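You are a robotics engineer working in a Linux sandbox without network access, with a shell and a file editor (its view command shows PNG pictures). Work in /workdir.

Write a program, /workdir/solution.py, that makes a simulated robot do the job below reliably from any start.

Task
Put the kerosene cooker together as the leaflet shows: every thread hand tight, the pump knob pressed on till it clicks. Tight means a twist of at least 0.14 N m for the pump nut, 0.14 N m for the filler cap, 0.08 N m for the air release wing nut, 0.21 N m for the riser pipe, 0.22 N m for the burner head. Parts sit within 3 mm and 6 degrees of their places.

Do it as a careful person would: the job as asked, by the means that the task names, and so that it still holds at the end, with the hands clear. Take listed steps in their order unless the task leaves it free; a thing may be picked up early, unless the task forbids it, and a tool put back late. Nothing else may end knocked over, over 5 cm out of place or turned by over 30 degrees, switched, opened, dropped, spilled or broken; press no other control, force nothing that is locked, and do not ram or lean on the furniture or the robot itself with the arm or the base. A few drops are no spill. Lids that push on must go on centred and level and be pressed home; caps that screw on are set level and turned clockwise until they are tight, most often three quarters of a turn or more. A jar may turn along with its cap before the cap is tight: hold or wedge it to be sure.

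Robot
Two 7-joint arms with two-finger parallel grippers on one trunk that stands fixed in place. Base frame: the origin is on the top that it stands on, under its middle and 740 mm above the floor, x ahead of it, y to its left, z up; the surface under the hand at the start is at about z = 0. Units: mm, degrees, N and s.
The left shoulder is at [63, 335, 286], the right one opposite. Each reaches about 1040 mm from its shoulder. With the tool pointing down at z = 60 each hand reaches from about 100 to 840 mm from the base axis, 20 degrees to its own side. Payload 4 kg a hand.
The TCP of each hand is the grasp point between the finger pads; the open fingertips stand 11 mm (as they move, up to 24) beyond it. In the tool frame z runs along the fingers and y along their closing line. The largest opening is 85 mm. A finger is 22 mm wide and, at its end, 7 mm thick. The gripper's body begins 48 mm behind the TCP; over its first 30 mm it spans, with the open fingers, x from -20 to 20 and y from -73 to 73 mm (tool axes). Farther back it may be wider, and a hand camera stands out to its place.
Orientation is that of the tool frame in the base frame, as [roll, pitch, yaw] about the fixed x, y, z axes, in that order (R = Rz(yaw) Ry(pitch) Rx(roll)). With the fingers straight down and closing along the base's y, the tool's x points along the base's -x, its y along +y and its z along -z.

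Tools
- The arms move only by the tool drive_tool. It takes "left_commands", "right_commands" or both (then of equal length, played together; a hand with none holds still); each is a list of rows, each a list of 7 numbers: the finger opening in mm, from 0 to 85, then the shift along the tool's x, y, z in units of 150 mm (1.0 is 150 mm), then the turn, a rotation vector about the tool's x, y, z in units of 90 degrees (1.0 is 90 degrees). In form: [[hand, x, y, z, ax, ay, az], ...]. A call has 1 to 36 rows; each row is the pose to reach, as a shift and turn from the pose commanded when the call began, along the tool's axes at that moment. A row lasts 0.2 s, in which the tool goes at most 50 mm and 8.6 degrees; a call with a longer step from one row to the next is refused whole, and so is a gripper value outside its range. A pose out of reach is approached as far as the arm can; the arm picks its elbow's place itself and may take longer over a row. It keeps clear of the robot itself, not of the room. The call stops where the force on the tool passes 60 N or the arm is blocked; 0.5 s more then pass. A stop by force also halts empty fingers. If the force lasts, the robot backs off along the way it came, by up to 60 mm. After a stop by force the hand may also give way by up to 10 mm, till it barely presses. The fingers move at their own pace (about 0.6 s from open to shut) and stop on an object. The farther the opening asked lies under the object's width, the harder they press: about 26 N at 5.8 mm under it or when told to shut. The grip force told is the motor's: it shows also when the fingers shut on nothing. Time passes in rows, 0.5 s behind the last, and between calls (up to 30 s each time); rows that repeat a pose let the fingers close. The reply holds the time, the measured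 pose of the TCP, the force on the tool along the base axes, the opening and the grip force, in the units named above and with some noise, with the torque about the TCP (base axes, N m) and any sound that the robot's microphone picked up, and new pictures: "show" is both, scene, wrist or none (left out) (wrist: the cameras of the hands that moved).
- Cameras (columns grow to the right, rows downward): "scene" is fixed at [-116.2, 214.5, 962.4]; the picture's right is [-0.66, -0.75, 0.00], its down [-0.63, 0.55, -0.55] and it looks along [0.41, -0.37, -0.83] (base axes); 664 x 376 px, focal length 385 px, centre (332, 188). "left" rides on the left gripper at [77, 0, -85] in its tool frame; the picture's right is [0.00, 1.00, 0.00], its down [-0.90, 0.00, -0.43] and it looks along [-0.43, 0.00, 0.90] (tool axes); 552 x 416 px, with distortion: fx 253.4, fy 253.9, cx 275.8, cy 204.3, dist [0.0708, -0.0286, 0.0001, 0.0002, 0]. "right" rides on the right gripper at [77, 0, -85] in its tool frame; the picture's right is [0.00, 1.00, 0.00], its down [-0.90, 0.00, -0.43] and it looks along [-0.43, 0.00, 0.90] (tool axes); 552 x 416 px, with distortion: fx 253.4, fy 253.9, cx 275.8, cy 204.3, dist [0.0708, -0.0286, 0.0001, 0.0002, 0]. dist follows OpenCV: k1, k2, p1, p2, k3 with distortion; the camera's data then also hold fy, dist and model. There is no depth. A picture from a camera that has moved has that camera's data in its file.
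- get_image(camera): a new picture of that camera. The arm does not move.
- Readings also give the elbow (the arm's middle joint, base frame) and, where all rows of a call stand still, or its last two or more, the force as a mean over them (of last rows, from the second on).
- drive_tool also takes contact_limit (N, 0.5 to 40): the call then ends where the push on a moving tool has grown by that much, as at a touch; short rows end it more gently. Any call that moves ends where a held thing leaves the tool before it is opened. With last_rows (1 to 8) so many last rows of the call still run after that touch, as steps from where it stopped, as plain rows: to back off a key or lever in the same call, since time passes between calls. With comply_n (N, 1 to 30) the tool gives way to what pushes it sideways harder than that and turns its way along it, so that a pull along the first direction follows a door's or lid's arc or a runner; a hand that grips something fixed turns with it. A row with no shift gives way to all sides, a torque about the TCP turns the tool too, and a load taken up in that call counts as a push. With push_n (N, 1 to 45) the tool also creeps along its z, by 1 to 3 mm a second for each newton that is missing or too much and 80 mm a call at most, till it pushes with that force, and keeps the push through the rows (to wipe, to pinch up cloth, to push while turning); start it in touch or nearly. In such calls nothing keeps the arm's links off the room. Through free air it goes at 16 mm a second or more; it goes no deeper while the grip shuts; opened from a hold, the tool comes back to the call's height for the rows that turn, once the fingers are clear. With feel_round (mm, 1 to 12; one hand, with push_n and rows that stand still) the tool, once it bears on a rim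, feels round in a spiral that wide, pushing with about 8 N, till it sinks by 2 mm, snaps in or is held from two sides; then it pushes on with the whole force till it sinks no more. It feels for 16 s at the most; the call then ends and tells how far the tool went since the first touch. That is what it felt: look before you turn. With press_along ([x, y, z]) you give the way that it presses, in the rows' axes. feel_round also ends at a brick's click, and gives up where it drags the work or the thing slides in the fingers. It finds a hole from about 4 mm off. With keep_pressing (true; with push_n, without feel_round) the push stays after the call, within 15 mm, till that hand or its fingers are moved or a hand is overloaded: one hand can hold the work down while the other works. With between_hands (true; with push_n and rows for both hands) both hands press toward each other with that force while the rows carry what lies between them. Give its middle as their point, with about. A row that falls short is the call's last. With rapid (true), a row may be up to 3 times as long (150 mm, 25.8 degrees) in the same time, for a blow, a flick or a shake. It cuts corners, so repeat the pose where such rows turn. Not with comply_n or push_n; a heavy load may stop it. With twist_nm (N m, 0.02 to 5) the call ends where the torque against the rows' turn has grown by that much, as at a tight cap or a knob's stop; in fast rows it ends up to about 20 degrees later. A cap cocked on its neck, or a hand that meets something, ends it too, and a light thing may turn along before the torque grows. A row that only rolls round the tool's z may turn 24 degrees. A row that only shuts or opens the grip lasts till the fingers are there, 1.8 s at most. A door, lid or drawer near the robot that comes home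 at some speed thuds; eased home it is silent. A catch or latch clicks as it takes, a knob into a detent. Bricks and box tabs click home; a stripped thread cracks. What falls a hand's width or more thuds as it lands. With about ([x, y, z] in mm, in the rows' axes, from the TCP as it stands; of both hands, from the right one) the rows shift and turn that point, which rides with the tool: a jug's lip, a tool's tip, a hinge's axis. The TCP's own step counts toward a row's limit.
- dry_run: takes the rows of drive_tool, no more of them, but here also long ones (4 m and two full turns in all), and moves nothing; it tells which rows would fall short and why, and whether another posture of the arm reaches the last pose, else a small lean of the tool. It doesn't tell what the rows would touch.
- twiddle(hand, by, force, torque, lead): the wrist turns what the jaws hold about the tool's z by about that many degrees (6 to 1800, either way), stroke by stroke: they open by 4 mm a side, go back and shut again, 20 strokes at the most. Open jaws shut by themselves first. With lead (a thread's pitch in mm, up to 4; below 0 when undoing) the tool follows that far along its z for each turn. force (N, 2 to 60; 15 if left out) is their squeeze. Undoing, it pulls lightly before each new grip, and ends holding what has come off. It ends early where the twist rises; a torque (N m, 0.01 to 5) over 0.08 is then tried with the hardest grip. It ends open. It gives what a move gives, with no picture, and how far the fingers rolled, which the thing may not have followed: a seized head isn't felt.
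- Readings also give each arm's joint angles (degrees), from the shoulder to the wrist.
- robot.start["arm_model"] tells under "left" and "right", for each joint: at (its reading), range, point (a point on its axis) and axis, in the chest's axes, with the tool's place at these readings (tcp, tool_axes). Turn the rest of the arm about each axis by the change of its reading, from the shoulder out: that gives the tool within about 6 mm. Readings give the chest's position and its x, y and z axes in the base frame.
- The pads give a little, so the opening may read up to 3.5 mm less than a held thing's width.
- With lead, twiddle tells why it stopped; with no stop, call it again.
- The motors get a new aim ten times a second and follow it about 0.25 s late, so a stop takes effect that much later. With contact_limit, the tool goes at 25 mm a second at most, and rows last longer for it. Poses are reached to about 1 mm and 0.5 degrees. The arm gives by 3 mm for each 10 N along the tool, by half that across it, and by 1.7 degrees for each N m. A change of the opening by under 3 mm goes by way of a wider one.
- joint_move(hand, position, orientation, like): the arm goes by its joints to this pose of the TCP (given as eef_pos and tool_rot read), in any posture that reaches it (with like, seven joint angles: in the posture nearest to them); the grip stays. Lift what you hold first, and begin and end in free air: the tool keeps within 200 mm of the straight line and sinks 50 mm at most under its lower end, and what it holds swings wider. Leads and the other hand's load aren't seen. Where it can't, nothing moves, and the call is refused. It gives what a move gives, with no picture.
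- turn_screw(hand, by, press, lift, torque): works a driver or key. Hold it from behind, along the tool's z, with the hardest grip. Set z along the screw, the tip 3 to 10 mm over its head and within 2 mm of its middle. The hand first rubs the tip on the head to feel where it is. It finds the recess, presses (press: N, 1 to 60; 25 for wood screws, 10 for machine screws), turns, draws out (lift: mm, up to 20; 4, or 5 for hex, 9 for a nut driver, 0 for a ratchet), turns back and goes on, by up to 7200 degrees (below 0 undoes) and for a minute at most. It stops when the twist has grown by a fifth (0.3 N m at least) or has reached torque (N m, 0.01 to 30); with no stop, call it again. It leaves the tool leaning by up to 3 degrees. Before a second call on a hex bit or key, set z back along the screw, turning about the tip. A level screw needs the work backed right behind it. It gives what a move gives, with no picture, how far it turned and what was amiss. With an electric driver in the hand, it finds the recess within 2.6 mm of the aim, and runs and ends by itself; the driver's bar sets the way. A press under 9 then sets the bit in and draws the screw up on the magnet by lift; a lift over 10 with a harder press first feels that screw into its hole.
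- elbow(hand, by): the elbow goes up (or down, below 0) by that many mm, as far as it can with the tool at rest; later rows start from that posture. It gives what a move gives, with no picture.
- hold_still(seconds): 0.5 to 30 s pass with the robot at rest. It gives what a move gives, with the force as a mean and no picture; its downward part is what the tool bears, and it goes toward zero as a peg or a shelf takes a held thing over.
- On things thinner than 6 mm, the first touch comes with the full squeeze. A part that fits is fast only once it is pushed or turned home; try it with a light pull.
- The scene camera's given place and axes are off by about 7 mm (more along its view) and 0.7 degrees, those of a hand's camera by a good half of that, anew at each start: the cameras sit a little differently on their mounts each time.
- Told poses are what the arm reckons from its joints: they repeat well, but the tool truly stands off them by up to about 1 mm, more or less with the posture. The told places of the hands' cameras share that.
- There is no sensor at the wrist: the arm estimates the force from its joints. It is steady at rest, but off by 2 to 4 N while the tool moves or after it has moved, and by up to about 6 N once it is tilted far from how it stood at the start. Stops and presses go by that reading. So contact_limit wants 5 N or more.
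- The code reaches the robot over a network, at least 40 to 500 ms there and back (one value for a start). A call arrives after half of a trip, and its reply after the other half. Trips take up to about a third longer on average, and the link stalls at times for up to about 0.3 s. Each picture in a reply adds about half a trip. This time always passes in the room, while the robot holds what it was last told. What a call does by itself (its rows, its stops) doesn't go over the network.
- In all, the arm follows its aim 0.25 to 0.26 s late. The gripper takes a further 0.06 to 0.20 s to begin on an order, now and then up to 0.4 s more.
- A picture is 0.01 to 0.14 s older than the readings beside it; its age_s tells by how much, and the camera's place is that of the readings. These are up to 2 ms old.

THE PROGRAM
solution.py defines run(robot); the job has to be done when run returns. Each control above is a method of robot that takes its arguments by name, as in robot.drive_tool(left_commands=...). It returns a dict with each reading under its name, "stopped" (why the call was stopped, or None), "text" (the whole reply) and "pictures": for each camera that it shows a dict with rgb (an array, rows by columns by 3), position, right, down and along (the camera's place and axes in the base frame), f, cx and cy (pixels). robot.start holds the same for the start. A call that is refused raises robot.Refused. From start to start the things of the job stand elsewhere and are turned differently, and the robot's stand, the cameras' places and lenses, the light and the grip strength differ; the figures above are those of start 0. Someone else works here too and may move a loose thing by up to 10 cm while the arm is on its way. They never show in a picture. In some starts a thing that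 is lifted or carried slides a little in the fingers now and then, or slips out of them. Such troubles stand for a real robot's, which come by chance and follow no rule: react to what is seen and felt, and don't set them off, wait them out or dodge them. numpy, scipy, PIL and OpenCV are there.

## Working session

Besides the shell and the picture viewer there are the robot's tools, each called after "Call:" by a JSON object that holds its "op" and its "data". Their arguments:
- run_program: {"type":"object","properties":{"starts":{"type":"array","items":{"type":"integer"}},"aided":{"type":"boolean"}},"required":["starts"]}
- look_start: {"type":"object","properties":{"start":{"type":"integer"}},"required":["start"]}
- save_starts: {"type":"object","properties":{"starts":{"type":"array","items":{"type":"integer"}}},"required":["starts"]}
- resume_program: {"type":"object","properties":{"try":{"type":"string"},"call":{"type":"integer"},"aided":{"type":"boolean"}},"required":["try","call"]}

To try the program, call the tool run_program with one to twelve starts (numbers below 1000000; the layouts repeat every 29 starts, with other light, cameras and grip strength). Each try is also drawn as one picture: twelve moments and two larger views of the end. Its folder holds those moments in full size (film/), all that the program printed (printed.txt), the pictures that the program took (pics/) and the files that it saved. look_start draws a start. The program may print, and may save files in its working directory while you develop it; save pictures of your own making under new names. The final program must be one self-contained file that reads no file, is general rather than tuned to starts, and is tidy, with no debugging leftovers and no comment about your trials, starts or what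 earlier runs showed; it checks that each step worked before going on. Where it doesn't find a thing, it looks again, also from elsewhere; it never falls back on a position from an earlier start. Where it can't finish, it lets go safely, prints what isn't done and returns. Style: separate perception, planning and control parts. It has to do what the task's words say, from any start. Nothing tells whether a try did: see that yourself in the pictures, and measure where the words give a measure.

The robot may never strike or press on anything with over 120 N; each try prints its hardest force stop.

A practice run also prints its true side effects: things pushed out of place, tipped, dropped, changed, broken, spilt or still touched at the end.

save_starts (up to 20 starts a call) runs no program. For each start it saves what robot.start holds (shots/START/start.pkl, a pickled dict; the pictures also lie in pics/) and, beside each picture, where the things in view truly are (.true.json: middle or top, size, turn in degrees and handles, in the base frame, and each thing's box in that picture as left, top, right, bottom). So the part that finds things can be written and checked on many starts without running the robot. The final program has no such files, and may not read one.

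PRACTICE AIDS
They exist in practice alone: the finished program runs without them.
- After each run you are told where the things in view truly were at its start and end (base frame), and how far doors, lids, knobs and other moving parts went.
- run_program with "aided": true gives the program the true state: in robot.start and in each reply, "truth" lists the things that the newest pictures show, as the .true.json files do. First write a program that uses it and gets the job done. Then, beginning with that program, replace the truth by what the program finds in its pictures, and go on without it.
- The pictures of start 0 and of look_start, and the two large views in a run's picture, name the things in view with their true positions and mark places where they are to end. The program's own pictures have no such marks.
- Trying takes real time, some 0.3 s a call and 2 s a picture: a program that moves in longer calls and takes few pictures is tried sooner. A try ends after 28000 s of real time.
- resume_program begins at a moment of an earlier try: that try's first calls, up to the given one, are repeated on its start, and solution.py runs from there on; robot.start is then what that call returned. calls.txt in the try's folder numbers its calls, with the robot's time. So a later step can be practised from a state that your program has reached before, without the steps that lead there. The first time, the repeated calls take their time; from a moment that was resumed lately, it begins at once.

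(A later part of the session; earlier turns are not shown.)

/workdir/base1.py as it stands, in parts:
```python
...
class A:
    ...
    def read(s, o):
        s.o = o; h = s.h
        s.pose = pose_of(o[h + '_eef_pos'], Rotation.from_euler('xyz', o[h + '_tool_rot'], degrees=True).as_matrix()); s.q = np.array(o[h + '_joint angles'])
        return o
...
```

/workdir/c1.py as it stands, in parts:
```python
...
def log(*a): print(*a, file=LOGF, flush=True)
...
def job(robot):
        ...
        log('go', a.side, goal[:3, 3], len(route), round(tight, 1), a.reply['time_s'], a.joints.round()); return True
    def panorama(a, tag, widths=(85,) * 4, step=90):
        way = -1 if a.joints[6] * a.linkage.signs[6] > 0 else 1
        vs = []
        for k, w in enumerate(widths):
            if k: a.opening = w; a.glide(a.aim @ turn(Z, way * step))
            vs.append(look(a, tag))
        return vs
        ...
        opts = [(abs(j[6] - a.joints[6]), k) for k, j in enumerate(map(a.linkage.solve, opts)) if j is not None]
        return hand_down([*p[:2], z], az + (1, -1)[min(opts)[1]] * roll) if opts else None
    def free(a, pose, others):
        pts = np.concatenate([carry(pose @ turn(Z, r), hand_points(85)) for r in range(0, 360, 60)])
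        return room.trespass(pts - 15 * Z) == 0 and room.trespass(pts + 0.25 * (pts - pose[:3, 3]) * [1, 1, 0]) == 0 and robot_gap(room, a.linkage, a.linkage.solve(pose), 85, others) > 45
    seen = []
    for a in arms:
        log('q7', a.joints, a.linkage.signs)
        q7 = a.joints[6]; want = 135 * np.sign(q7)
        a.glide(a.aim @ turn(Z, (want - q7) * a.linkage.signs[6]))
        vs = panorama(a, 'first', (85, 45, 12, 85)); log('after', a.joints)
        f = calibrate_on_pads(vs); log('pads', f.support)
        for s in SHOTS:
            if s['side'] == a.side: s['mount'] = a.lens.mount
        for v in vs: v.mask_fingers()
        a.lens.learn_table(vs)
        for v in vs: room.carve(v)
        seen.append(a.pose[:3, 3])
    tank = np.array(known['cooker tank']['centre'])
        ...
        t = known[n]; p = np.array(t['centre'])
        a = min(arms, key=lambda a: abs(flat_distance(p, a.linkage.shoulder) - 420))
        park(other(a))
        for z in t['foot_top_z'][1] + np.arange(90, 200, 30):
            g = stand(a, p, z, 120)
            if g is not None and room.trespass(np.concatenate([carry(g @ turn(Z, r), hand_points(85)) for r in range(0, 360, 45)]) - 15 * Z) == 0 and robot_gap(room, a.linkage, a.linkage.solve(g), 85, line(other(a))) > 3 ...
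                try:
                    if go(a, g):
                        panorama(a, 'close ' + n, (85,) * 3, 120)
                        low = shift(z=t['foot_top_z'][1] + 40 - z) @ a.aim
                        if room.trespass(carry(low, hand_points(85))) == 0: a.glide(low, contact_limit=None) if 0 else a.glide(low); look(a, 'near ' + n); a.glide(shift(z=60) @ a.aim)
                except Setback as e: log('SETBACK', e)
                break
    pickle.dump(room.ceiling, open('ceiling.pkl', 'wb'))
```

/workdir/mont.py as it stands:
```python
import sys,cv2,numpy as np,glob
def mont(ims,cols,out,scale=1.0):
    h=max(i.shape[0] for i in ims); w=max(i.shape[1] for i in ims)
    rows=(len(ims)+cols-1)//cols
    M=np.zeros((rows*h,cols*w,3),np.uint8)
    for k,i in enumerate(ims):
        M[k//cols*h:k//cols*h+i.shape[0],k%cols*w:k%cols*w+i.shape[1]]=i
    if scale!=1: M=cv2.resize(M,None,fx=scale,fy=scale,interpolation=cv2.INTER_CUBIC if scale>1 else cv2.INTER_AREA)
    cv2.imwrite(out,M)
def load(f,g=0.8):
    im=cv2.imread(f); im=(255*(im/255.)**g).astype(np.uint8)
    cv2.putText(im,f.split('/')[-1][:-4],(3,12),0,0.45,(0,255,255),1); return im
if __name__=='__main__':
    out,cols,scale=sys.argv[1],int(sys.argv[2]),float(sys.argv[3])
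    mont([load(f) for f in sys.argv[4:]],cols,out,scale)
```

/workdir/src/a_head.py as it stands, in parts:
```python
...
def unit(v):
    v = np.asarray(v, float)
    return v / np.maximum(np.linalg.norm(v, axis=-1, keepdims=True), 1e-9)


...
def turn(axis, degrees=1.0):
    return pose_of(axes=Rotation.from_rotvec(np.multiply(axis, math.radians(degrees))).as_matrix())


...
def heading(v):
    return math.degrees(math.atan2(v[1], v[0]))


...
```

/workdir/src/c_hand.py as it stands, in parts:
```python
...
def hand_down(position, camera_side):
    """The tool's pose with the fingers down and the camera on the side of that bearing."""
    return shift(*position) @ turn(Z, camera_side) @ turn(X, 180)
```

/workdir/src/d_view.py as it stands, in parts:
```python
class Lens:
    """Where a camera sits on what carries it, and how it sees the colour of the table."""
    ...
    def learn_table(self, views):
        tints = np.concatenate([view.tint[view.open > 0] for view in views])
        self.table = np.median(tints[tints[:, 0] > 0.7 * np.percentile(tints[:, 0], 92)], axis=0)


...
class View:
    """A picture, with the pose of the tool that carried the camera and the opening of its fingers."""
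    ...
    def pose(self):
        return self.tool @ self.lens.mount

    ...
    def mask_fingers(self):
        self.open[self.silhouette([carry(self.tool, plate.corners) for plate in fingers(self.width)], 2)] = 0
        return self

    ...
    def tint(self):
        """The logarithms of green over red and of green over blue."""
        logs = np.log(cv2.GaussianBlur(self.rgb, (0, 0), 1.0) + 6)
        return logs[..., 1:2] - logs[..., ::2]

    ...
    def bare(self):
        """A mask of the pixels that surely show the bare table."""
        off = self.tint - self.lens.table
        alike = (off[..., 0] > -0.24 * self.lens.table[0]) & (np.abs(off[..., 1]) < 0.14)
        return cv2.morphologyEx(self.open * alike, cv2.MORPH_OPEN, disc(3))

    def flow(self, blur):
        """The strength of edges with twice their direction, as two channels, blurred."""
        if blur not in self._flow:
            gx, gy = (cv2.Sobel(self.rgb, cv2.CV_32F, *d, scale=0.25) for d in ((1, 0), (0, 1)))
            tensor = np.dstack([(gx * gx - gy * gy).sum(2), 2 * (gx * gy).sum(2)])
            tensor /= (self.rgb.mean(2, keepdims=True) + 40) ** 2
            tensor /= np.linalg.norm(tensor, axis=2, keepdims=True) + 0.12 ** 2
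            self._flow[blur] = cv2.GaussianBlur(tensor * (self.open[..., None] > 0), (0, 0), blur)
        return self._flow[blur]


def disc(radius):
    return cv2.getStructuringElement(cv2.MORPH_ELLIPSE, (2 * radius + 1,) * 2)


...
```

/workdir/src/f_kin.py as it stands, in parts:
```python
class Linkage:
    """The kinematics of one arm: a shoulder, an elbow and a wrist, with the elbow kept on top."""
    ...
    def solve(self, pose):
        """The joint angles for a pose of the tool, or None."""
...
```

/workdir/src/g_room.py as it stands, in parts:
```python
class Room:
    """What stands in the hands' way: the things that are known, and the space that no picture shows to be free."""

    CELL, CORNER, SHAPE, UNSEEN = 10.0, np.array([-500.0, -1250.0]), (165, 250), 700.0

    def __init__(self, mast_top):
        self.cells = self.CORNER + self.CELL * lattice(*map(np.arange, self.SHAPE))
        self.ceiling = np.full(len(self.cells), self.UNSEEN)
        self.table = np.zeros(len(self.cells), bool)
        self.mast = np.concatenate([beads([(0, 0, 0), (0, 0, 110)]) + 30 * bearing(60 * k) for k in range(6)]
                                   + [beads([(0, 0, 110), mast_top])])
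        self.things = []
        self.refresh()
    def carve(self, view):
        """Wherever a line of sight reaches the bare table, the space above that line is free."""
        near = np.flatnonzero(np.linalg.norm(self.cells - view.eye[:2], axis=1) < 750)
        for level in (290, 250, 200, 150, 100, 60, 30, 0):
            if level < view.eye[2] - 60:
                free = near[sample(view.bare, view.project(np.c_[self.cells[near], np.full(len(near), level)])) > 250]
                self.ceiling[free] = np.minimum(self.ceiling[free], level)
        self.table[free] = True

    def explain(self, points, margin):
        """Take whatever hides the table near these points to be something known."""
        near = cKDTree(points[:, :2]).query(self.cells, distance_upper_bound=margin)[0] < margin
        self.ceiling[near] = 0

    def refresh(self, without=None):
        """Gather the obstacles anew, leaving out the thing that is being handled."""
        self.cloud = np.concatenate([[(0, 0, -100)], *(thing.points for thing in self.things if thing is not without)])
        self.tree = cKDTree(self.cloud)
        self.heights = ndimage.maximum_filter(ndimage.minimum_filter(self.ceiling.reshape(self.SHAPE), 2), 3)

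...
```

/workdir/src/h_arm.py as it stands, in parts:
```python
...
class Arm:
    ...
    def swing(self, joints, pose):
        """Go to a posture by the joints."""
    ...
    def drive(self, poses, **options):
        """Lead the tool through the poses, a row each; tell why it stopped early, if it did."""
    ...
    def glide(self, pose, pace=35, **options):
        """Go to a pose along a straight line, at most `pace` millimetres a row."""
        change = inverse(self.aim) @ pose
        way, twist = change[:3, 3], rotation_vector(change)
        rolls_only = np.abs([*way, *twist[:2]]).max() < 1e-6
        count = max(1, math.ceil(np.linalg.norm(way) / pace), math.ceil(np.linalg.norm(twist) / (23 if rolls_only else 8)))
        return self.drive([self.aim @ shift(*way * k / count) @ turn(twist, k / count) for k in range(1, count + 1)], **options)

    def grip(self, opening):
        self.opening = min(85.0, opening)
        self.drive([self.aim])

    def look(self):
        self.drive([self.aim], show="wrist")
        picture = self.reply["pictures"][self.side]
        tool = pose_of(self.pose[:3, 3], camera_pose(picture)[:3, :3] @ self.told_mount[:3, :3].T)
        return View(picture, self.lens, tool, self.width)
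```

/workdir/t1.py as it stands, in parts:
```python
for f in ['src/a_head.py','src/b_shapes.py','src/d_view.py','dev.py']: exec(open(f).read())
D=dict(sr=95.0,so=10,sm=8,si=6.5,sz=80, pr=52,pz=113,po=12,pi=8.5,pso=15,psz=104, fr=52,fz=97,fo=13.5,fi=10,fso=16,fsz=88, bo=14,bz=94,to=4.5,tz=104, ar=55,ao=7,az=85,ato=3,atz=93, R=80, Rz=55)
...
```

```bash
cd /workdir; cat > pre.py <<'E'
for _f in ['a_head','b_shapes','c_hand','c_shapes0','d_view','e_calib','f_kin','g_room','h_arm','i_route']: exec(open(f'src/{_f}.py').read())
exec(open('dev.py').read())
np.set_printoptions(precision=2,suppress=True,linewidth=170)
def load(run):
    S=pickle.load(open(f'runs/{run}/shots.pkl','rb')); lenses={}; out=[]
    for s in S:
        p=dict(s['picture'])
        if p['rgb'].ndim<3: p['rgb']=cv2.imdecode(p['rgb'],1)
        lens=lenses.setdefault(s['side'],Lens(s['mount']))
        v=View(p,lens,s['tool'],s['width']).mask_fingers(); v.tag=s['tag']; v.side=s['side']; v.truth=s['truth']; out.append(v)
    for h,l in lenses.items(): l.learn_table([v for v in out if v.side==h and v.tag=='first'] or [v for v in out if v.side==h])
    return out
def show_map(a,shape=Room.SHAPE,top=320):
    im=cv2.applyColorMap(np.clip(a.reshape(shape)/top*255,0,255).astype(np.uint8),cv2.COLORMAP_TURBO)
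    return cv2.resize(im[::-1,::-1],None,fx=2,fy=2,interpolation=cv2.INTER_NEAREST)
E
cat > g3.py <<'E'
exec(open('pre.py').read())
ims=[];pics=[]
for r in sys.argv[1:]:
    vs=load(r); room=Room([0,0,900])
    for v in vs:
        if v.tag in('first','survey'): room.carve(v)
    room.refresh(); ims.append(show_map(room.heights))
    if r==sys.argv[1]:
        for v in vs[:8]:
            im=np.clip(v.rgb[:,:,::-1],0,255).astype(np.uint8); im[v.bare>0,0]=200; pics.append(cv2.resize(im,(500,377)))
mont(pics+ims,4,'tmp/m1.png',0.8)
E
python g3.py 014_start0 014_start21 014_start9 014_start18; cat runs/014_start0/log.txt
```

```text
q7 [ 30.5  42.2 -12.3  48.2   8.2  90.3 140.3] [-1.  1.  1.  1.  1.  1.  1.]
after [  60.1   55.1   81.1   50.4  -57.4  105.6 -103.4]
pads 0.6415765125887071
q7 [ -25.6   23.9   17.5   80.5   -7.2   76.7 -136.7] [ 1.  1. -1.  1. -1.  1. -1.]
after [-74.8  57.  -98.3  78.6  58.4 102.9  81.7]
pads 0.6309886195890207
too tight right [ 520.1 -330.   315. ] 29.39999999999999
too tight left [407.25 175.44 315.  ] 26.400000000000002
too tight left [369.2  247.18 335.  ] 33.3
too tight left [369.2  247.18 335.  ] 33.3
too tight left [369.2  247.18 335.  ] 33.3
too tight left [403. 151. 112.] 32.1
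too tight left [369.2  247.18 335.  ] 33.3
too tight left [369.2  247.18 335.  ] 33.3
```

View /workdir/tmp/m1.png

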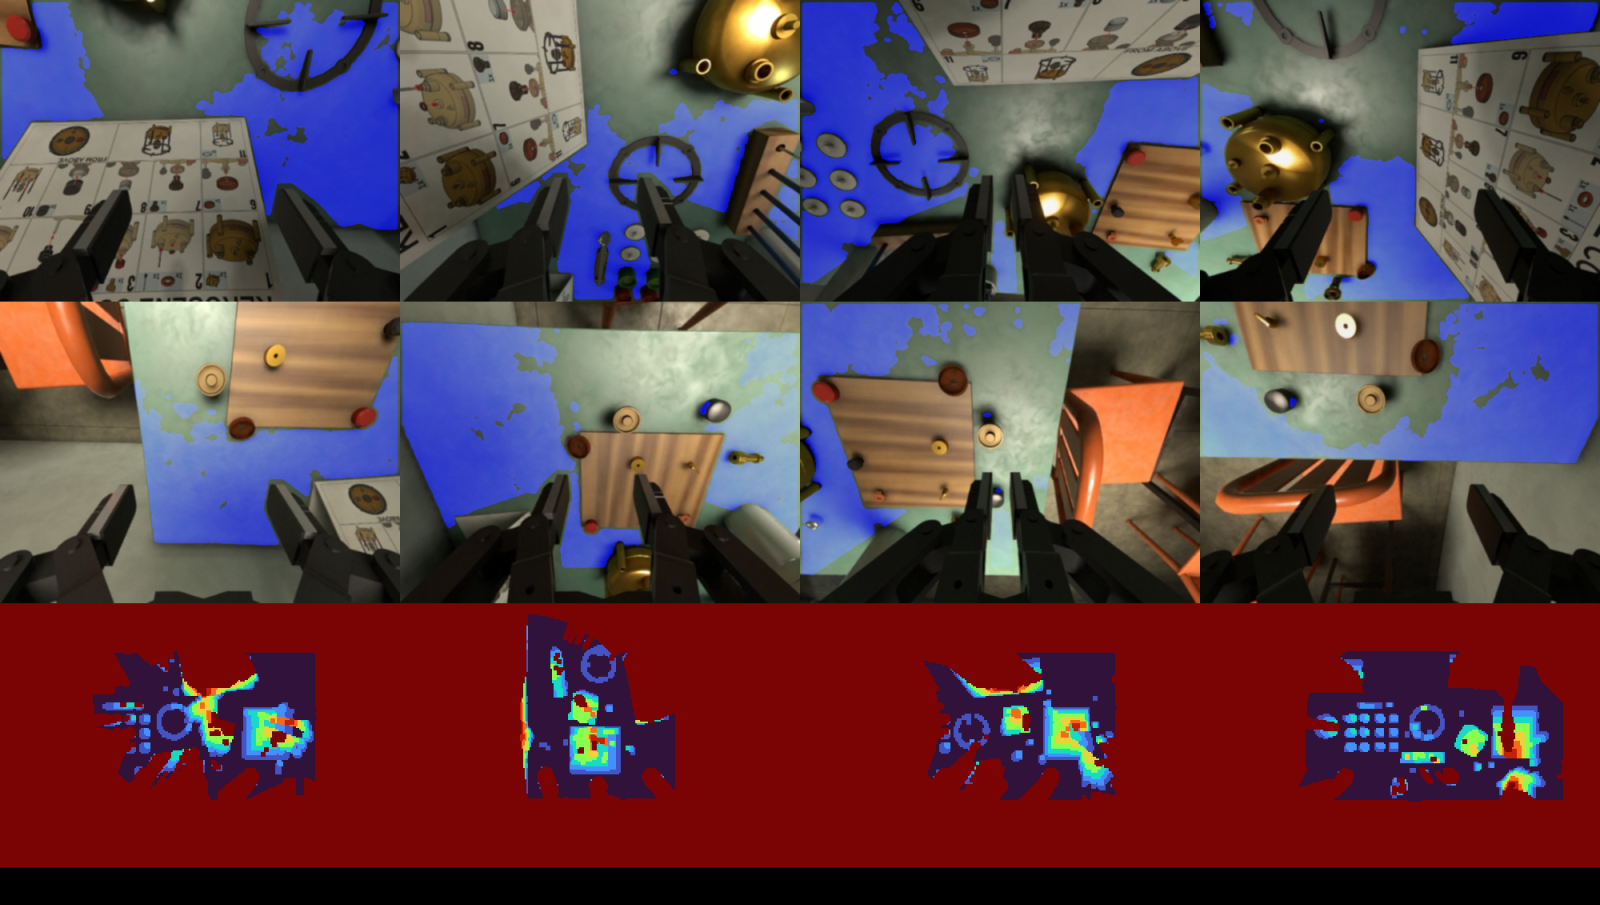

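```bash
cd /workdir; python - <<'E'
p='src/d_view.py'; s=open(p).read()
a=s.index('        """A mask of the pixels that surely show the bare table."""'); b=s.index('    def flow(self, blur):')
s=s[:a]+'''        """A mask of the bare table: patches of its colour, with the glare that they shade into."""
        green, blue = self.tint[..., 0] / self.lens.table[0], self.tint[..., 1] - self.lens.table[1]
        bright = np.log(cv2.GaussianBlur(self.rgb[..., 1], (0, 0), 1.0) + 25)
        steep = [np.hypot(*np.gradient(cv2.GaussianBlur(image, (0, 0), 1.0))) for image in (green, bright)]
        smooth = self.open * ((green > 0.15) & (np.abs(blue) < 0.17) & (steep[0] < 0.045) & (steep[1] < 0.05))
        count, patches = cv2.connectedComponents(cv2.morphologyEx(smooth, cv2.MORPH_OPEN, disc(3)), connectivity=4)
        sure = ndimage.mean(green > 0.78, patches, np.arange(count)) > 0.3
        sure[0] = False
        return cv2.dilate(np.uint8(255) * sure[patches], disc(1))

'''+s[b:]
open(p,'w').write(s)
p='src/g_room.py'; s=open(p).read()
s=s.replace('''        self.table[free] = True
''','''        self.table[free] = True
        self.ceiling[near] = np.where(np.linalg.norm(self.cells[near] - view.tool[:2, 3], axis=1) < 135,
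                                      np.minimum(self.ceiling[near], self.TALL), self.ceiling[near])

    def inland(self):
        """How far each cell lies inside the outline of all the table that was seen."""
        if self.table.sum() < 50:
            return np.full(len(self.cells), -1.0)
        sides = ConvexHull(self.cells[self.table]).equations
        return -(self.cells @ sides[:, :2].T + sides[:, 2]).max(1)
''')
s=s.replace('''    CELL, CORNER, SHAPE, UNSEEN = 10.0, np.array([-500.0, -1250.0]), (165, 250), 700.0
''','''    CELL, CORNER, SHAPE = 10.0, np.array([-500.0, -1250.0]), (165, 250)
    TALL, UNSEEN = 275.0, 700.0     # the heights to allow for on the table and beyond it
''').replace("(290, 250, 200, 150, 100, 60, 30, 0)","(250, 200, 150, 100, 60, 30, 15, 0)")
s=s.replace('''        self.heights = ndimage.maximum_filter(ndimage.minimum_filter(self.ceiling.reshape(self.SHAPE), 2), 3)''','''        heights = np.minimum(self.ceiling, np.where(self.inland() > 10, self.TALL, self.UNSEEN))
        self.heights = ndimage.maximum_filter(ndimage.minimum_filter(heights.reshape(self.SHAPE), 2), 3)''')
open(p,'w').write(s)
E
python g3.py 014_start18 014_start21 014_start9 014_start0
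```

```text
(no output)
```

View /workdir/tmp/m1.png

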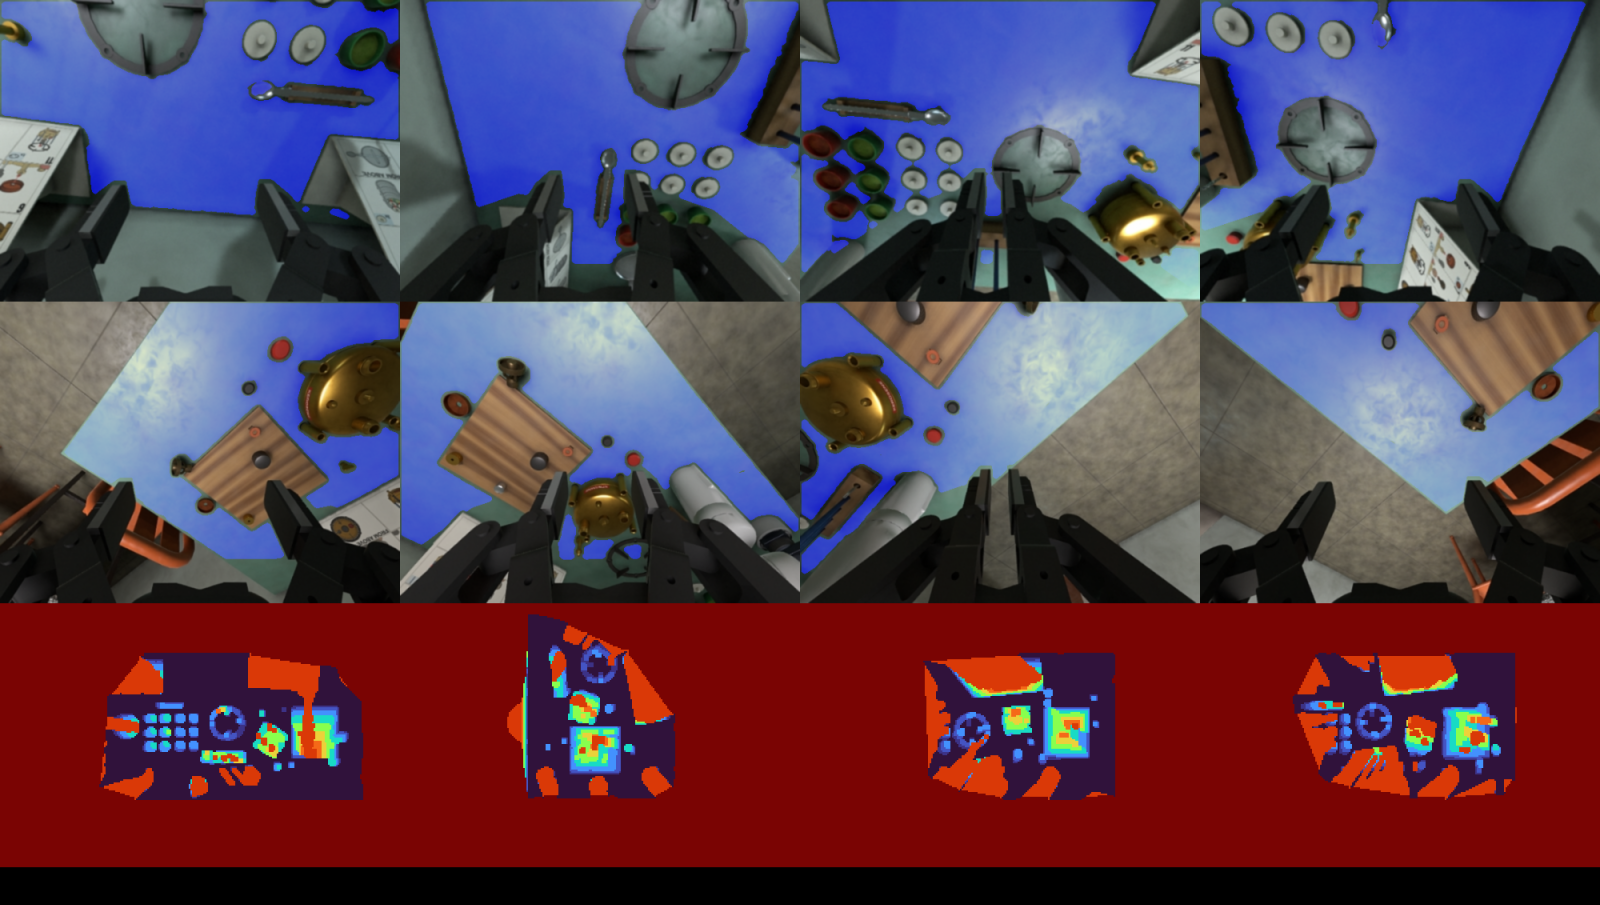

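```bash
cd /workdir; python - <<'E'
s=open('c1.py').read()
a=s.index("    def panorama("); b=s.index("    def free(")
s=s[:a]+'''    def panorama(a, tag, widths=(85,) * 3):
        vs = []; base = a.aim
        for r, w in zip((0, 120, -120), widths):
            if r: a.opening = w; a.glide(base @ turn(Z, r / 4)) if r < 0 and 0 else None; a.drive([base @ turn(Z, k) for k in (np.linspace(20, 120, 6) if r > 0 else np.linspace(98, -120, 11))])
            vs.append(look(a, tag))
        a.opening = 85; log('pan', a.reply['time_s'], a.joints.round())
        return vs
    def stand(a, p, z, roll=0):
        az = heading(np.array([*p[:2], 0]) - a.linkage.shoulder)
        g = hand_down([*p[:2], z], az + ZERO)
        return g if a.linkage.solve(g) is not None else None
    ZERO = 0
    log([arms[0].linkage.solve(hand_down([400, 330, 300], b)) for b in (0, 90)])
'''+s[b:]
s=s.replace('''        q7 = a.joints[6]; want = 135 * np.sign(q7)
        a.glide(a.aim @ turn(Z, (want - q7) * a.linkage.signs[6]))
        vs = panorama(a, 'first', (85, 45, 12, 85)); log('after', a.joints)''','''        p = a.pose[:3, 3]; g = stand(a, p, p[2])
        while g is None: p = p - 10 * unit((p - a.linkage.shoulder) * [1, 1, 0]); g = stand(a, p, p[2])
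        a.swing(a.linkage.solve(g), g); log(a.reply['time_s'], a.joints)
        vs = panorama(a, 'first', (12, 45, 85)[::-1]); a.grip(85)''').replace("(85,) * 3, 120)","(85,) * 3)")
open('c1.py','w').write(s)
E
cat > build.sh <<'E'
cat src/a_head.py src/b_shapes.py src/c_hand.py src/c_shapes0.py src/d_view.py src/e_calib.py src/f_kin.py src/g_room.py src/h_arm.py src/i_route.py $1 > solution.py
E
sh build.sh c1.py; python -c "
exec(open('pre.py').read())
s=pickle.load(open('shots/0/start.pkl','rb'))
for h,y in (('left',330),('right',-330)):
    L_=Linkage(s['arm_model'][h],np.array(s['chest position'])); print([L_.solve(hand_down([400,y,300],b)) for b in (0,90,180)])"
```

```text
[array([ -0.  ,   5.5 ,   0.  , 102.15,  -0.  ,  72.35,  -0.  ]), array([ -0.  ,   5.5 ,   0.  , 102.15,   0.  ,  72.35, -90.  ]), None]
[array([  0.  ,   5.48,  -0.  , 102.15,   0.  ,  72.38,  -0.  ]), array([  0.  ,   5.48,  -0.  , 102.15,   0.  ,  72.37,  90.  ]), None]
```

Call:
{"op": "run_program", "data": {"starts": [21,0,9,18], "aided": true}}

```text
start 21: the program ran to its end; ended at 59 s after 20 calls; force stops 0; side effects: none; picture: runs/015_start21/film.png
truly, at the start (base frame, mm): cooker tank middle [479.0, 94.0, 57.0], turned 166.0 degrees; pump plunger middle [587.0, 243.0, 46.0], turned -174.0 degrees; fibre washer middle [313.0, 131.0, 18.0], turned 180.0 degrees; priming dish middle [186.0, 109.0, 15.0], turned 13.0 degrees; inner burner cap middle [278.0, 215.0, 11.0], turned 93.0 degrees; outer burner cap middle [481.0, -68.0, 15.0], turned 6.0 degrees; cooker leg middle [794.0, 264.0, 106.0], turned -174.0 degrees; cooker leg middle [742.0, 259.0, 106.0], turned -174.0 degrees; cooker leg middle [690.0, 254.0, 106.0], turned -174.0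 degrees; cooker leg middle [639.0, 248.0, 106.0], turned -174.0 degrees; pan support middle [751.0, -2.0, 11.0], turned -83.0 degrees; pump nut middle [107.0, -33.0, 16.0], turned -16.0 degrees; pump knob middle [239.0, 316.0, 13.0], turned 12.0 degrees; filler cap middle [235.0, -86.0, 17.0], turned 12.0 degrees; air release wing nut middle [137.0, 27.0, 22.0], turned -38.0 degrees; riser pipe middle [299.0, 68.0, 40.0], turned 65.0 degrees
truly, at the end (base frame, mm): cooker tank middle [479.0, 94.0, 57.0], turned 166.0 degrees; pump plunger middle [587.0, 243.0, 46.0], turned -174.0 degrees; fibre washer middle [313.0, 131.0, 18.0], turned 180.0 degrees; priming dish middle [186.0, 109.0, 15.0], turned 13.0 degrees; inner burner cap middle [278.0, 215.0, 11.0], turned 93.0 degrees; outer burner cap middle [481.0, -68.0, 15.0], turned 6.0 degrees; cooker leg middle [794.0, 264.0, 106.0], turned -174.0 degrees; cooker leg middle [742.0, 259.0, 106.0], turned -174.0 degrees; cooker leg middle [690.0, 254.0, 106.0], turned -174.0 degrees; cooker leg middle [639.0, 248.0, 106.0], turned -174.0 degrees; pan support middle [751.0, -2.0, 11.0], turned -83.0 degrees; pump nut middle [107.0, -33.0, 16.0], turned -16.0 degrees; pump knob middle [239.0, 316.0, 13.0], turned 12.0 degrees; filler cap middle [235.0, -86.0, 17.0], turned 12.0 degrees; air release wing nut middle [137.0, 27.0, 22.0], turned -38.0 degrees; riser pipe middle [299.0, 68.0, 40.0], turned 65.0 degrees

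start 0: the program ran to its end; ended at 251 s after 95 calls; force stops 0; side effects: ks leg3 is still touched; picture: runs/015_start0/film.png
truly, at the start (base frame, mm): cooker tank middle [322.0, -141.0, 57.0], turned -102.0 degrees; pump plunger middle [196.0, 39.0, 46.0], turned -82.0 degrees; fibre washer middle [219.0, -337.0, 18.0], turned -90.0 degrees; priming dish middle [482.0, -529.0, 14.0], turned -163.0 degrees; inner burner cap middle [130.0, -153.0, 11.0], turned 62.0 degrees; outer burner cap middle [218.0, -611.0, 15.0], turned 0.0 degrees; cooker leg middle [166.0, 245.0, 106.0], turned -82.0 degrees; cooker leg middle [174.0, 193.0, 106.0], turned -82.0 degrees; cooker leg middle [181.0, 142.0, 106.0], turned -82.0 degrees; cooker leg middle [189.0, 90.0, 106.0], turned -82.0 degrees; pan support middle [403.0, 151.0, 11.0], turned -82.0 degrees; pump nut middle [353.0, -491.0, 16.0], turned 174.0 degrees; pump knob middle [311.0, -314.0, 21.0], turned 160.0 degrees; filler cap middle [455.0, -302.0, 17.0], turned 71.0 degrees; air release wing nut middle [235.0, -490.0, 22.0], turned -37.0 degrees; burner head middle [390.0, -597.0, 26.0], turned -139.0 degrees
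truly, at the end (base frame, mm): cooker tank middle [322.0, -141.0, 57.0], turned -102.0 degrees; pump plunger middle [196.0, 39.0, 46.0], turned -83.0 degrees; fibre washer middle [219.0, -337.0, 18.0], turned -90.0 degrees; inner burner cap middle [130.0, -153.0, 11.0], turned 62.0 degrees; cooker leg middle [165.0, 245.0, 106.0], turned -71.0 degrees; cooker leg middle [173.0, 193.0, 106.0], turned -72.0 degrees; cooker leg middle [181.0, 142.0, 106.0], turned -71.0 degrees; cooker leg middle [183.0, 95.0, 106.0], turned -70.0 degrees; pan support middle [403.0, 151.0, 11.0], turned -82.0 degrees; pump nut middle [353.0, -491.0, 16.0], turned 174.0 degrees; pump knob middle [311.0, -314.0, 21.0], turned 160.0 degrees; filler cap middle [455.0, -302.0, 17.0], turned 71.0 degrees; air release wing nut middle [235.0, -490.0, 22.0], turned -37.0 degrees; rod holder middle [181.0, 142.0, 20.0], turned -82.0 degrees; chutney cup middle [332.0, 503.0, 16.0], turned -90.0 degrees; cup lid middle [245.0, 329.0, 10.0], turned -90.0 degrees

start 9: the program ran to its end; ended at 120 s after 39 calls; force stops 0; side effects: none; picture: runs/015_start9/film.png
truly, at the start (base frame, mm): cooker tank middle [414.0, -119.0, 57.0], turned -87.0 degrees; pump plunger middle [137.0, 14.0, 46.0], turned -80.0 degrees; fibre washer middle [219.0, -337.0, 18.0], turned -90.0 degrees; inner burner cap middle [543.0, -597.0, 11.0], turned 136.0 degrees; outer burner cap middle [579.0, -313.0, 15.0], turned 176.0 degrees; cooker leg middle [100.0, 219.0, 106.0], turned -80.0 degrees; cooker leg middle [109.0, 168.0, 106.0], turned -80.0 degrees; cooker leg middle [118.0, 117.0, 106.0], turned -80.0 degrees; cooker leg middle [128.0, 65.0, 106.0], turned -80.0 degrees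; pan support middle [344.0, 164.0, 11.0], turned 98.0 degrees; pump nut middle [272.0, -204.0, 8.0], turned 141.0 degrees; pump knob middle [380.0, -609.0, 13.0], turned -164.0 degrees; filler cap middle [170.0, -273.0, 9.0], turned -178.0 degrees; air release wing nut middle [226.0, -191.0, 14.0], turned -92.0 degrees; riser pipe middle [361.0, -537.0, 40.0], turned 24.0 degrees; burner head middle [504.0, -311.0, 20.0], turned -86.0 degrees
truly, at the end (base frame, mm): cooker tank middle [414.0, -119.0, 57.0], turned -87.0 degrees; pump plunger middle [137.0, 14.0, 46.0], turned -80.0 degrees; fibre washer middle [219.0, -337.0, 18.0], turned -90.0 degrees; priming dish middle [192.0, -121.0, 7.0], turned -22.0 degrees; inner burner cap middle [543.0, -597.0, 11.0], turned 136.0 degrees; outer burner cap middle [579.0, -313.0, 15.0], turned 176.0 degrees; cooker leg middle [100.0, 219.0, 106.0], turned -80.0 degrees; cooker leg middle [109.0, 168.0, 106.0], turned -80.0 degrees; cooker leg middle [118.0, 117.0, 106.0], turned -80.0 degrees; cooker leg middle [128.0, 65.0, 106.0], turned -80.0 degrees; pan support middle [344.0, 164.0, 11.0], turned 98.0 degrees; pump nut middle [272.0, -204.0, 8.0], turned 141.0 degrees; pump knob middle [380.0, -609.0, 13.0], turned -164.0 degrees; filler cap middle [170.0, -273.0, 9.0], turned -178.0 degrees; air release wing nut middle [226.0, -191.0, 14.0], turned -92.0 degrees; riser pipe middle [361.0, -537.0, 40.0], turned 24.0 degrees

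start 18: the program ran to its end; ended at 111 s after 41 calls; force stops 0; side effects: none; picture: runs/015_start18/film.png
truly, at the start (base frame, mm): cooker tank middle [276.0, -455.0, 57.0], turned -32.0 degrees; pump plunger middle [176.0, -259.0, 46.0], turned -90.0 degrees; fibre washer middle [216.0, -642.0, 18.0], turned -90.0 degrees; priming dish middle [300.0, -898.0, 7.0], turned 107.0 degrees; inner burner cap middle [430.0, -706.0, 19.0], turned -29.0 degrees; outer burner cap middle [286.0, -678.0, 23.0], turned 41.0 degrees; cooker leg middle [177.0, -51.0, 106.0], turned -90.0 degrees; cooker leg middle [177.0, -103.0, 106.0], turned -90.0 degrees; cooker leg middle [177.0, -155.0, 106.0], turned -90.0 degrees; cooker leg middle [177.0, -207.0, 106.0], turned -90.0 degrees; pan support middle [390.0, -180.0, 11.0], turned -176.0 degrees; pump nut middle [429.0, -838.0, 16.0], turned -23.0 degrees; pump knob middle [125.0, -587.0, 13.0], turned -84.0 degrees; filler cap middle [116.0, -495.0, 9.0], turned -130.0 degrees; air release wing nut middle [465.0, -538.0, 14.0], turned -111.0 degrees; riser pipe middle [450.0, -396.0, 32.0], turned -13.0 degrees
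truly, at the end (base frame, mm): cooker tank middle [276.0, -455.0, 57.0], turned -32.0 degrees; pump plunger middle [176.0, -259.0, 46.0], turned -90.0 degrees; fibre washer middle [216.0, -642.0, 18.0], turned -90.0 degrees; priming dish middle [300.0, -898.0, 7.0], turned 107.0 degrees; inner burner cap middle [430.0, -706.0, 19.0], turned -29.0 degrees; outer burner cap middle [286.0, -678.0, 23.0], turned 41.0 degrees; cooker leg middle [177.0, -51.0, 106.0], turned -90.0 degrees; cooker leg middle [177.0, -103.0, 106.0], turned -90.0 degrees; cooker leg middle [177.0, -155.0, 106.0], turned -90.0 degrees; cooker leg middle [177.0, -207.0, 106.0], turned -90.0 degrees; pan support middle [390.0, -180.0, 11.0], turned -176.0 degrees; pump nut middle [429.0, -838.0, 16.0], turned -23.0 degrees; pump knob middle [125.0, -587.0, 13.0], turned -84.0 degrees; filler cap middle [116.0, -495.0, 9.0], turned -130.0 degrees; air release wing nut middle [465.0, -538.0, 14.0], turned -111.0 degrees; riser pipe middle [450.0, -396.0, 32.0], turned -13.0 degrees
```

```bash
cd /workdir; for k in 0 21 9 18; do echo == $k; cut -c1-130 runs/015_start$k/log.txt | tail -n +2 | head -32; done; python g3.py 015_start0 015_start21 015_start9 015_start18
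```

```text
== 0
q7 [ 30.5  42.2 -12.3  48.2   8.2  90.3 140.3] [-1.  1.  1.  1.  1.  1.  1.]
7.8 [35.7 41.4  1.  48.8 -0.7 89.8  0.5]
pan 17.2 [  54.   46.   50.   50.  -34.   95. -102.]
pads 0.6295566023515461
q7 [ -25.6   23.9   17.5   80.5   -7.2   76.7 -136.7] [ 1.  1. -1.  1. -1.  1. -1.]
27.2 [-36.7  23.7   0.4  80.1  -0.1  76.2   0.1]
pan 35.8 [-75.  44. -78.  78.  43.  90.  85.]
pads 0.584633461799623
go right [ 302.81 -153.66  315.  ] 1 0.0 44.3 [ 27.  -0.  -9. 105.   0.  75.   0.]
pan 54.5 [ 24.  -0. -11. 105.   0.  75. 120.]
go left [210.1   70.19 315.  ] 1 0.0 60.7 [ 64.  -1.   4. 106.  -0.  75.   0.]
pan 70.9 [  55.   -0.   -5.  106.    0.   75. -120.]
go right [ 353.54 -392.37  315.  ] 1 0.0 78.0 [ -1.  -1.  11. 106.   0.  75.   0.]
pan 88.1 [ -1.  -1.  11. 106.   0.  75. 120.]
go left [431.8  250.99 315.  ] 1 0.0 95.1 [12. 10.  1. 94. -0. 76.  0.]
pan 103.9 [ 67.  19.  75.  95. -19.  80. -97.]
go right [ 210.1  -589.81  315.  ] 1 0.0 110.9 [-50.  -1.  10. 106.  -0.  75.   0.]
pan 121.0 [-44.  -1.  16. 106.   0.  75. 120.]
go right [ 286.37 -556.27  335.  ] 1 0.0 128.1 [-35.   1.  10. 100.   0.  79.   1.]
go left [ 322. -141.  185.] 2 0.0 135.8 [60. 37. -1. 77.  1. 66. -1.]
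pan 144.7 [ 94.  50.  67.  79. -46.  80. -86.]
go left [286.37 556.27 335.  ] 2 0.3 152.5 [-39.   2.   7. 100.  -0.  79.   0.]
go right [ 322. -141.  215.] 1 0.0 156.4 [ 32.   9.  -5. 115.   1.  56.  -1.]
pan 166.6 [-22.  42. -94. 114.  44.  74.  69.]
go right [ 482. -529.  152.] 1 0.0 171.6 [-26.  30.  -1.  96.   0.  53.  -0.]
pan 181.4 [-63.  52. -71.  94.  51.  72.  77.]
go right [ 118. -509.  178.] 2 0.0 188.8 [-69.  -5.   3. 139.   0.  46.  -0.]
pan 197.8 [ 15. -26.  65. 141.  29.  54.  77.]
SETBACK the right arm fell short of its aim
go right [ 286.37 -556.27  335.  ] 1 0.0 209.8 [-52.   2.  -8. 100.   0.  79.  -0.]
go left [403. 151. 112.] 1 0.0 213.7 [ 27.  26.  -0. 114.   1.  40.  -0.]
pan 221.8 [ 75.  46.  76. 116. -52.  62. -66.]
== 21
q7 [   8.3    6.1   30.5   96.2   -3.2   78.5 -157.4] [-1.  1.  1.  1.  1.  1.  1.]
8.8 [-13.3   6.2   6.2  95.4  -0.8  78.7   1.1]
pan 18.9 [  44.   12.   76.   97.  -12.   80. -104.]
pads 0.617797153400585
q7 [ 35.5  15.9  -8.4  85.7   2.4  78.6 135.9] [ 1.  1. -1.  1. -1.  1. -1.]
29.4 [41.8 15.7  0.  85.8  0.  78.7  0.1]
pan 39.1 [ -3.  34. -78.  84.  33.  88.  88.]
pads 0.6542897328245277
too tight left [ 99.72 -47.82 315.  ] 774.5942258560545
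go right [ 360.  -329.9  315. ] 1 0.0 47.6 [ -8.  -0.  -7. 105.  -0.  75.   0.]
pan 58.8 [ -5.  -0.  -5. 106.   0.  75. 120.]
== 9
q7 [ 40.5  46.7   3.8  39.8  -2.8  93.6 142. ] [-1.  1.  1.  1.  1.  1.  1.]
8.1 [39.6 46.8  1.5 39.6 -1.3 93.6  0.5]
pan 19.8 [  50.   48.   35.   41.  -26.   96. -109.]
pads 0.6214670545915976
q7 [  -1.     9.3   34.2   89.7   -5.2   82.6 -144.5] [ 1.  1. -1.  1. -1.  1. -1.]
31.1 [-28.3   8.8   1.3  88.9  -0.3  82.2   0.5]
pan 42.1 [-82.  26. -81.  87.  26.  88.  92.]
pads 0.6031310155743222
go left [290.   -68.47 315.  ] 1 2.1 51.7 [60. 21. -0. 79.  0. 80. -0.]
pan 62.4 [102.  33.  74.  81. -32.  89. -90.]
go left [407.15 175.34 315.  ] 1 0.0 68.5 [25. 10.  1. 94. -0. 76.  0.]
pan 79.6 [  76.   17.   70.   95.  -16.   79. -100.]
go left [ 414. -119.  185.] 1 0.0 86.3 [52. 41.  0. 69. -0. 70.  0.]
pan 97.0 [ 80.  53.  65.  71. -46.  83. -89.]
go left [337.13 489.9  335.  ] 1 0.0 103.2 [-26.   2.   5. 100.  -0.  79.   0.]
go right [ 414. -119.  185.] 1 0.0 109.5 [ 29.  22.  -2. 104.   1.  55.  -1.]
pan 119.8 [-15.  60. -94. 102.  59.  87.  63.]
too tight right [ 504. -311.  143.] 21.0
too tight left [ 192. -121.  103.] 109.22201834468109
too tight right [ 380. -609.  145.] 27.599999999999994
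== 18
q7 [ 40.8  48.    3.9  33.4  -3.   98.7 141.4] [-1.  1.  1.  1.  1.  1.  1.]
8.0 [40.1 48.2  1.4 33.1 -1.2 98.8  0.6]
pan 19.8 [  46.   49.   22.   33.  -16.  100. -114.]
pads 0.603619781239213
q7 [-82.2   4.5   8.5  92.   -0.7  83.5 -89.3] [ 1.  1. -1.  1. -1.  1. -1.]
27.9 [-84.    4.5   6.6  92.   -0.6  83.6   0.9]
pan 39.3 [-137.    9.  -55.   91.    8.   84.  112.]
pads 0.6799480171609309
go left [ 202.15 -107.39  315.  ] 1 0.0 48.8 [70. 21. -2. 79.  1. 80. -0.]
pan 59.1 [114.  34.  74.  81. -32.  89. -90.]
go left [380.  330.1 335. ] 1 0.0 65.7 [  7.   1.   7. 100.  -0.  79.   0.]
go right [ 390. -180.  112.] 3 0.0 78.2 [ 24.  24.  -0. 118.   1.  38.  -1.]
pan 88.0 [-22.  49. -74. 117.  56.  61.  64.]
go right [ 450. -396.  153.] 1 0.0 96.6 [-11.  23.  -1. 109.   0.  48.   0.]
pan 106.6 [-56.  61. -92. 108.  62.  83.  60.]
```

View /workdir/tmp/m1.png

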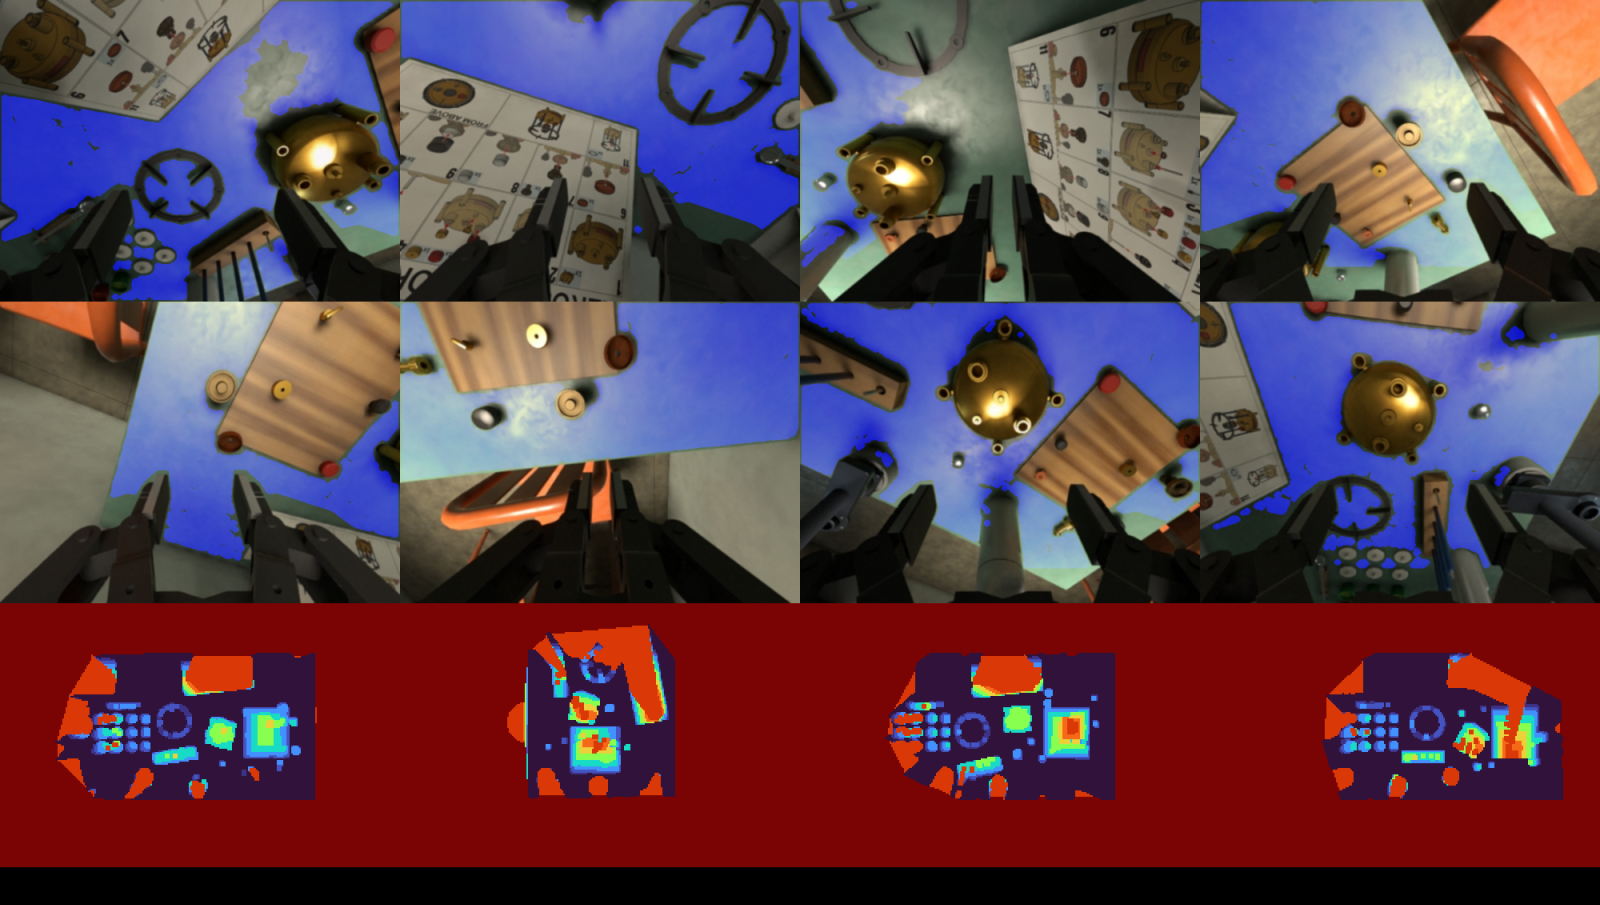

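View /workdir/runs/015_start0/film.png

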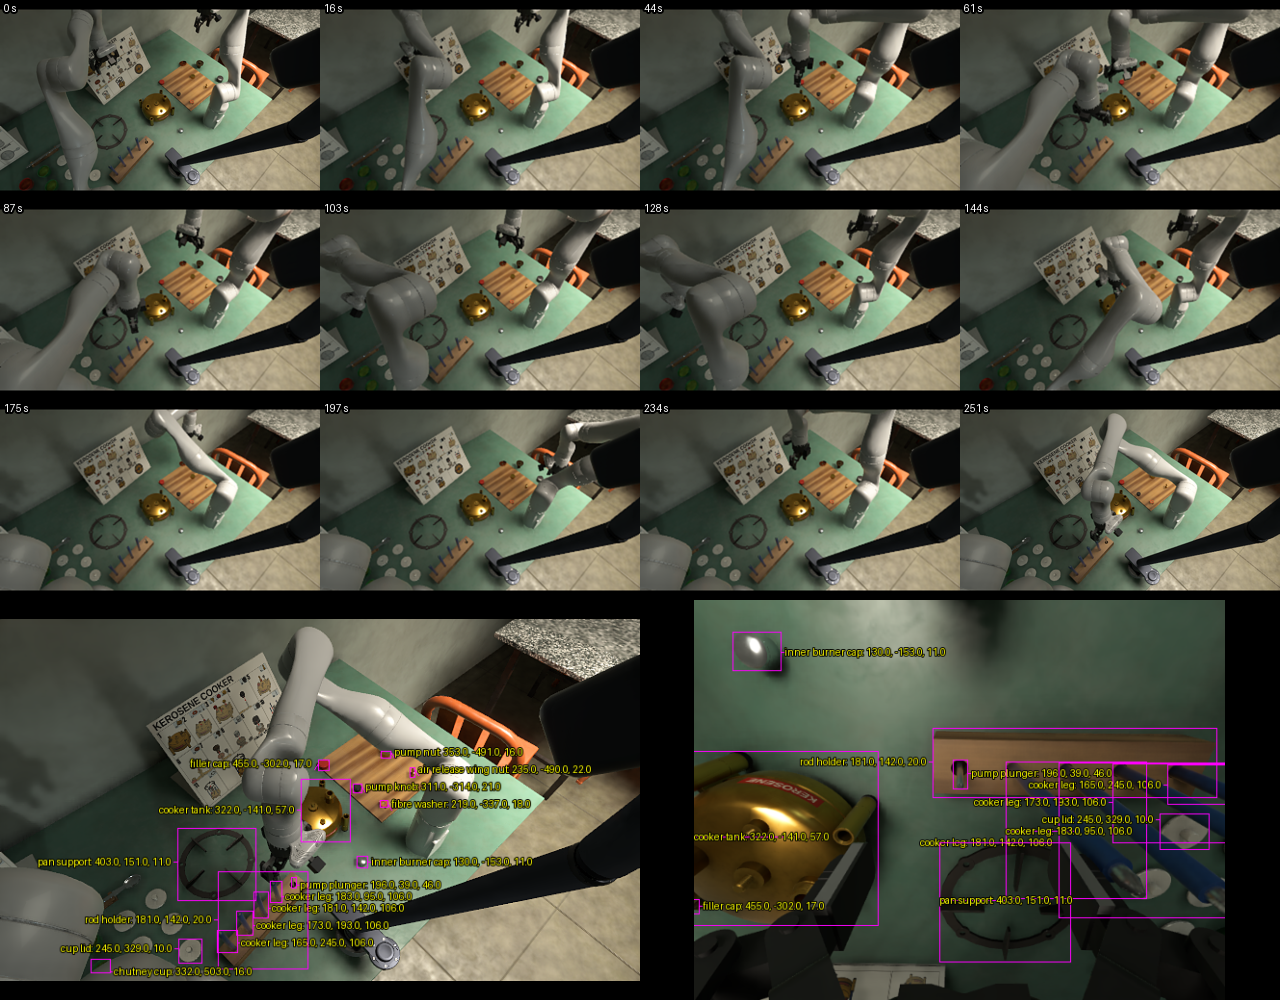

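```bash
cd /workdir; tail -n 8 runs/015_start0/log.txt | cut -c1-140; tail -n 12 runs/015_start0/calls.txt | cut -c1-160
```

```text
pan 197.8 [ 15. -26.  65. 141.  29.  54.  77.]
SETBACK the right arm fell short of its aim
go right [ 286.37 -556.27  335.  ] 1 0.0 209.8 [-52.   2.  -8. 100.   0.  79.  -0.]
go left [403. 151. 112.] 1 0.0 213.7 [ 27.  26.  -0. 114.   1.  40.  -0.]
pan 221.8 [ 75.  46.  76. 116. -52.  62. -66.]
go left [286.37 556.27 335.  ] 1 0.0 230.8 [-39.   1.   6. 100.  -0.  79.   1.]
go right [196.  39. 176.] 2 0.0 237.8 [ 68.  21.  -2. 108.   1.  52.  -0.]
pan 247.5 [ 23.  62. -97. 106.  61.  88.  59.]
84 224.7 s drive_tool
85 230.8 s joint_move
86 234.3 s joint_move
87 237.8 s joint_move
88 238.6 s drive_tool
89 240.8 s drive_tool
90 241.6 s drive_tool
91 245.9 s drive_tool
92 247.5 s drive_tool
93 248.7 s drive_tool
94 249.5 s drive_tool
95 250.6 s drive_tool
```

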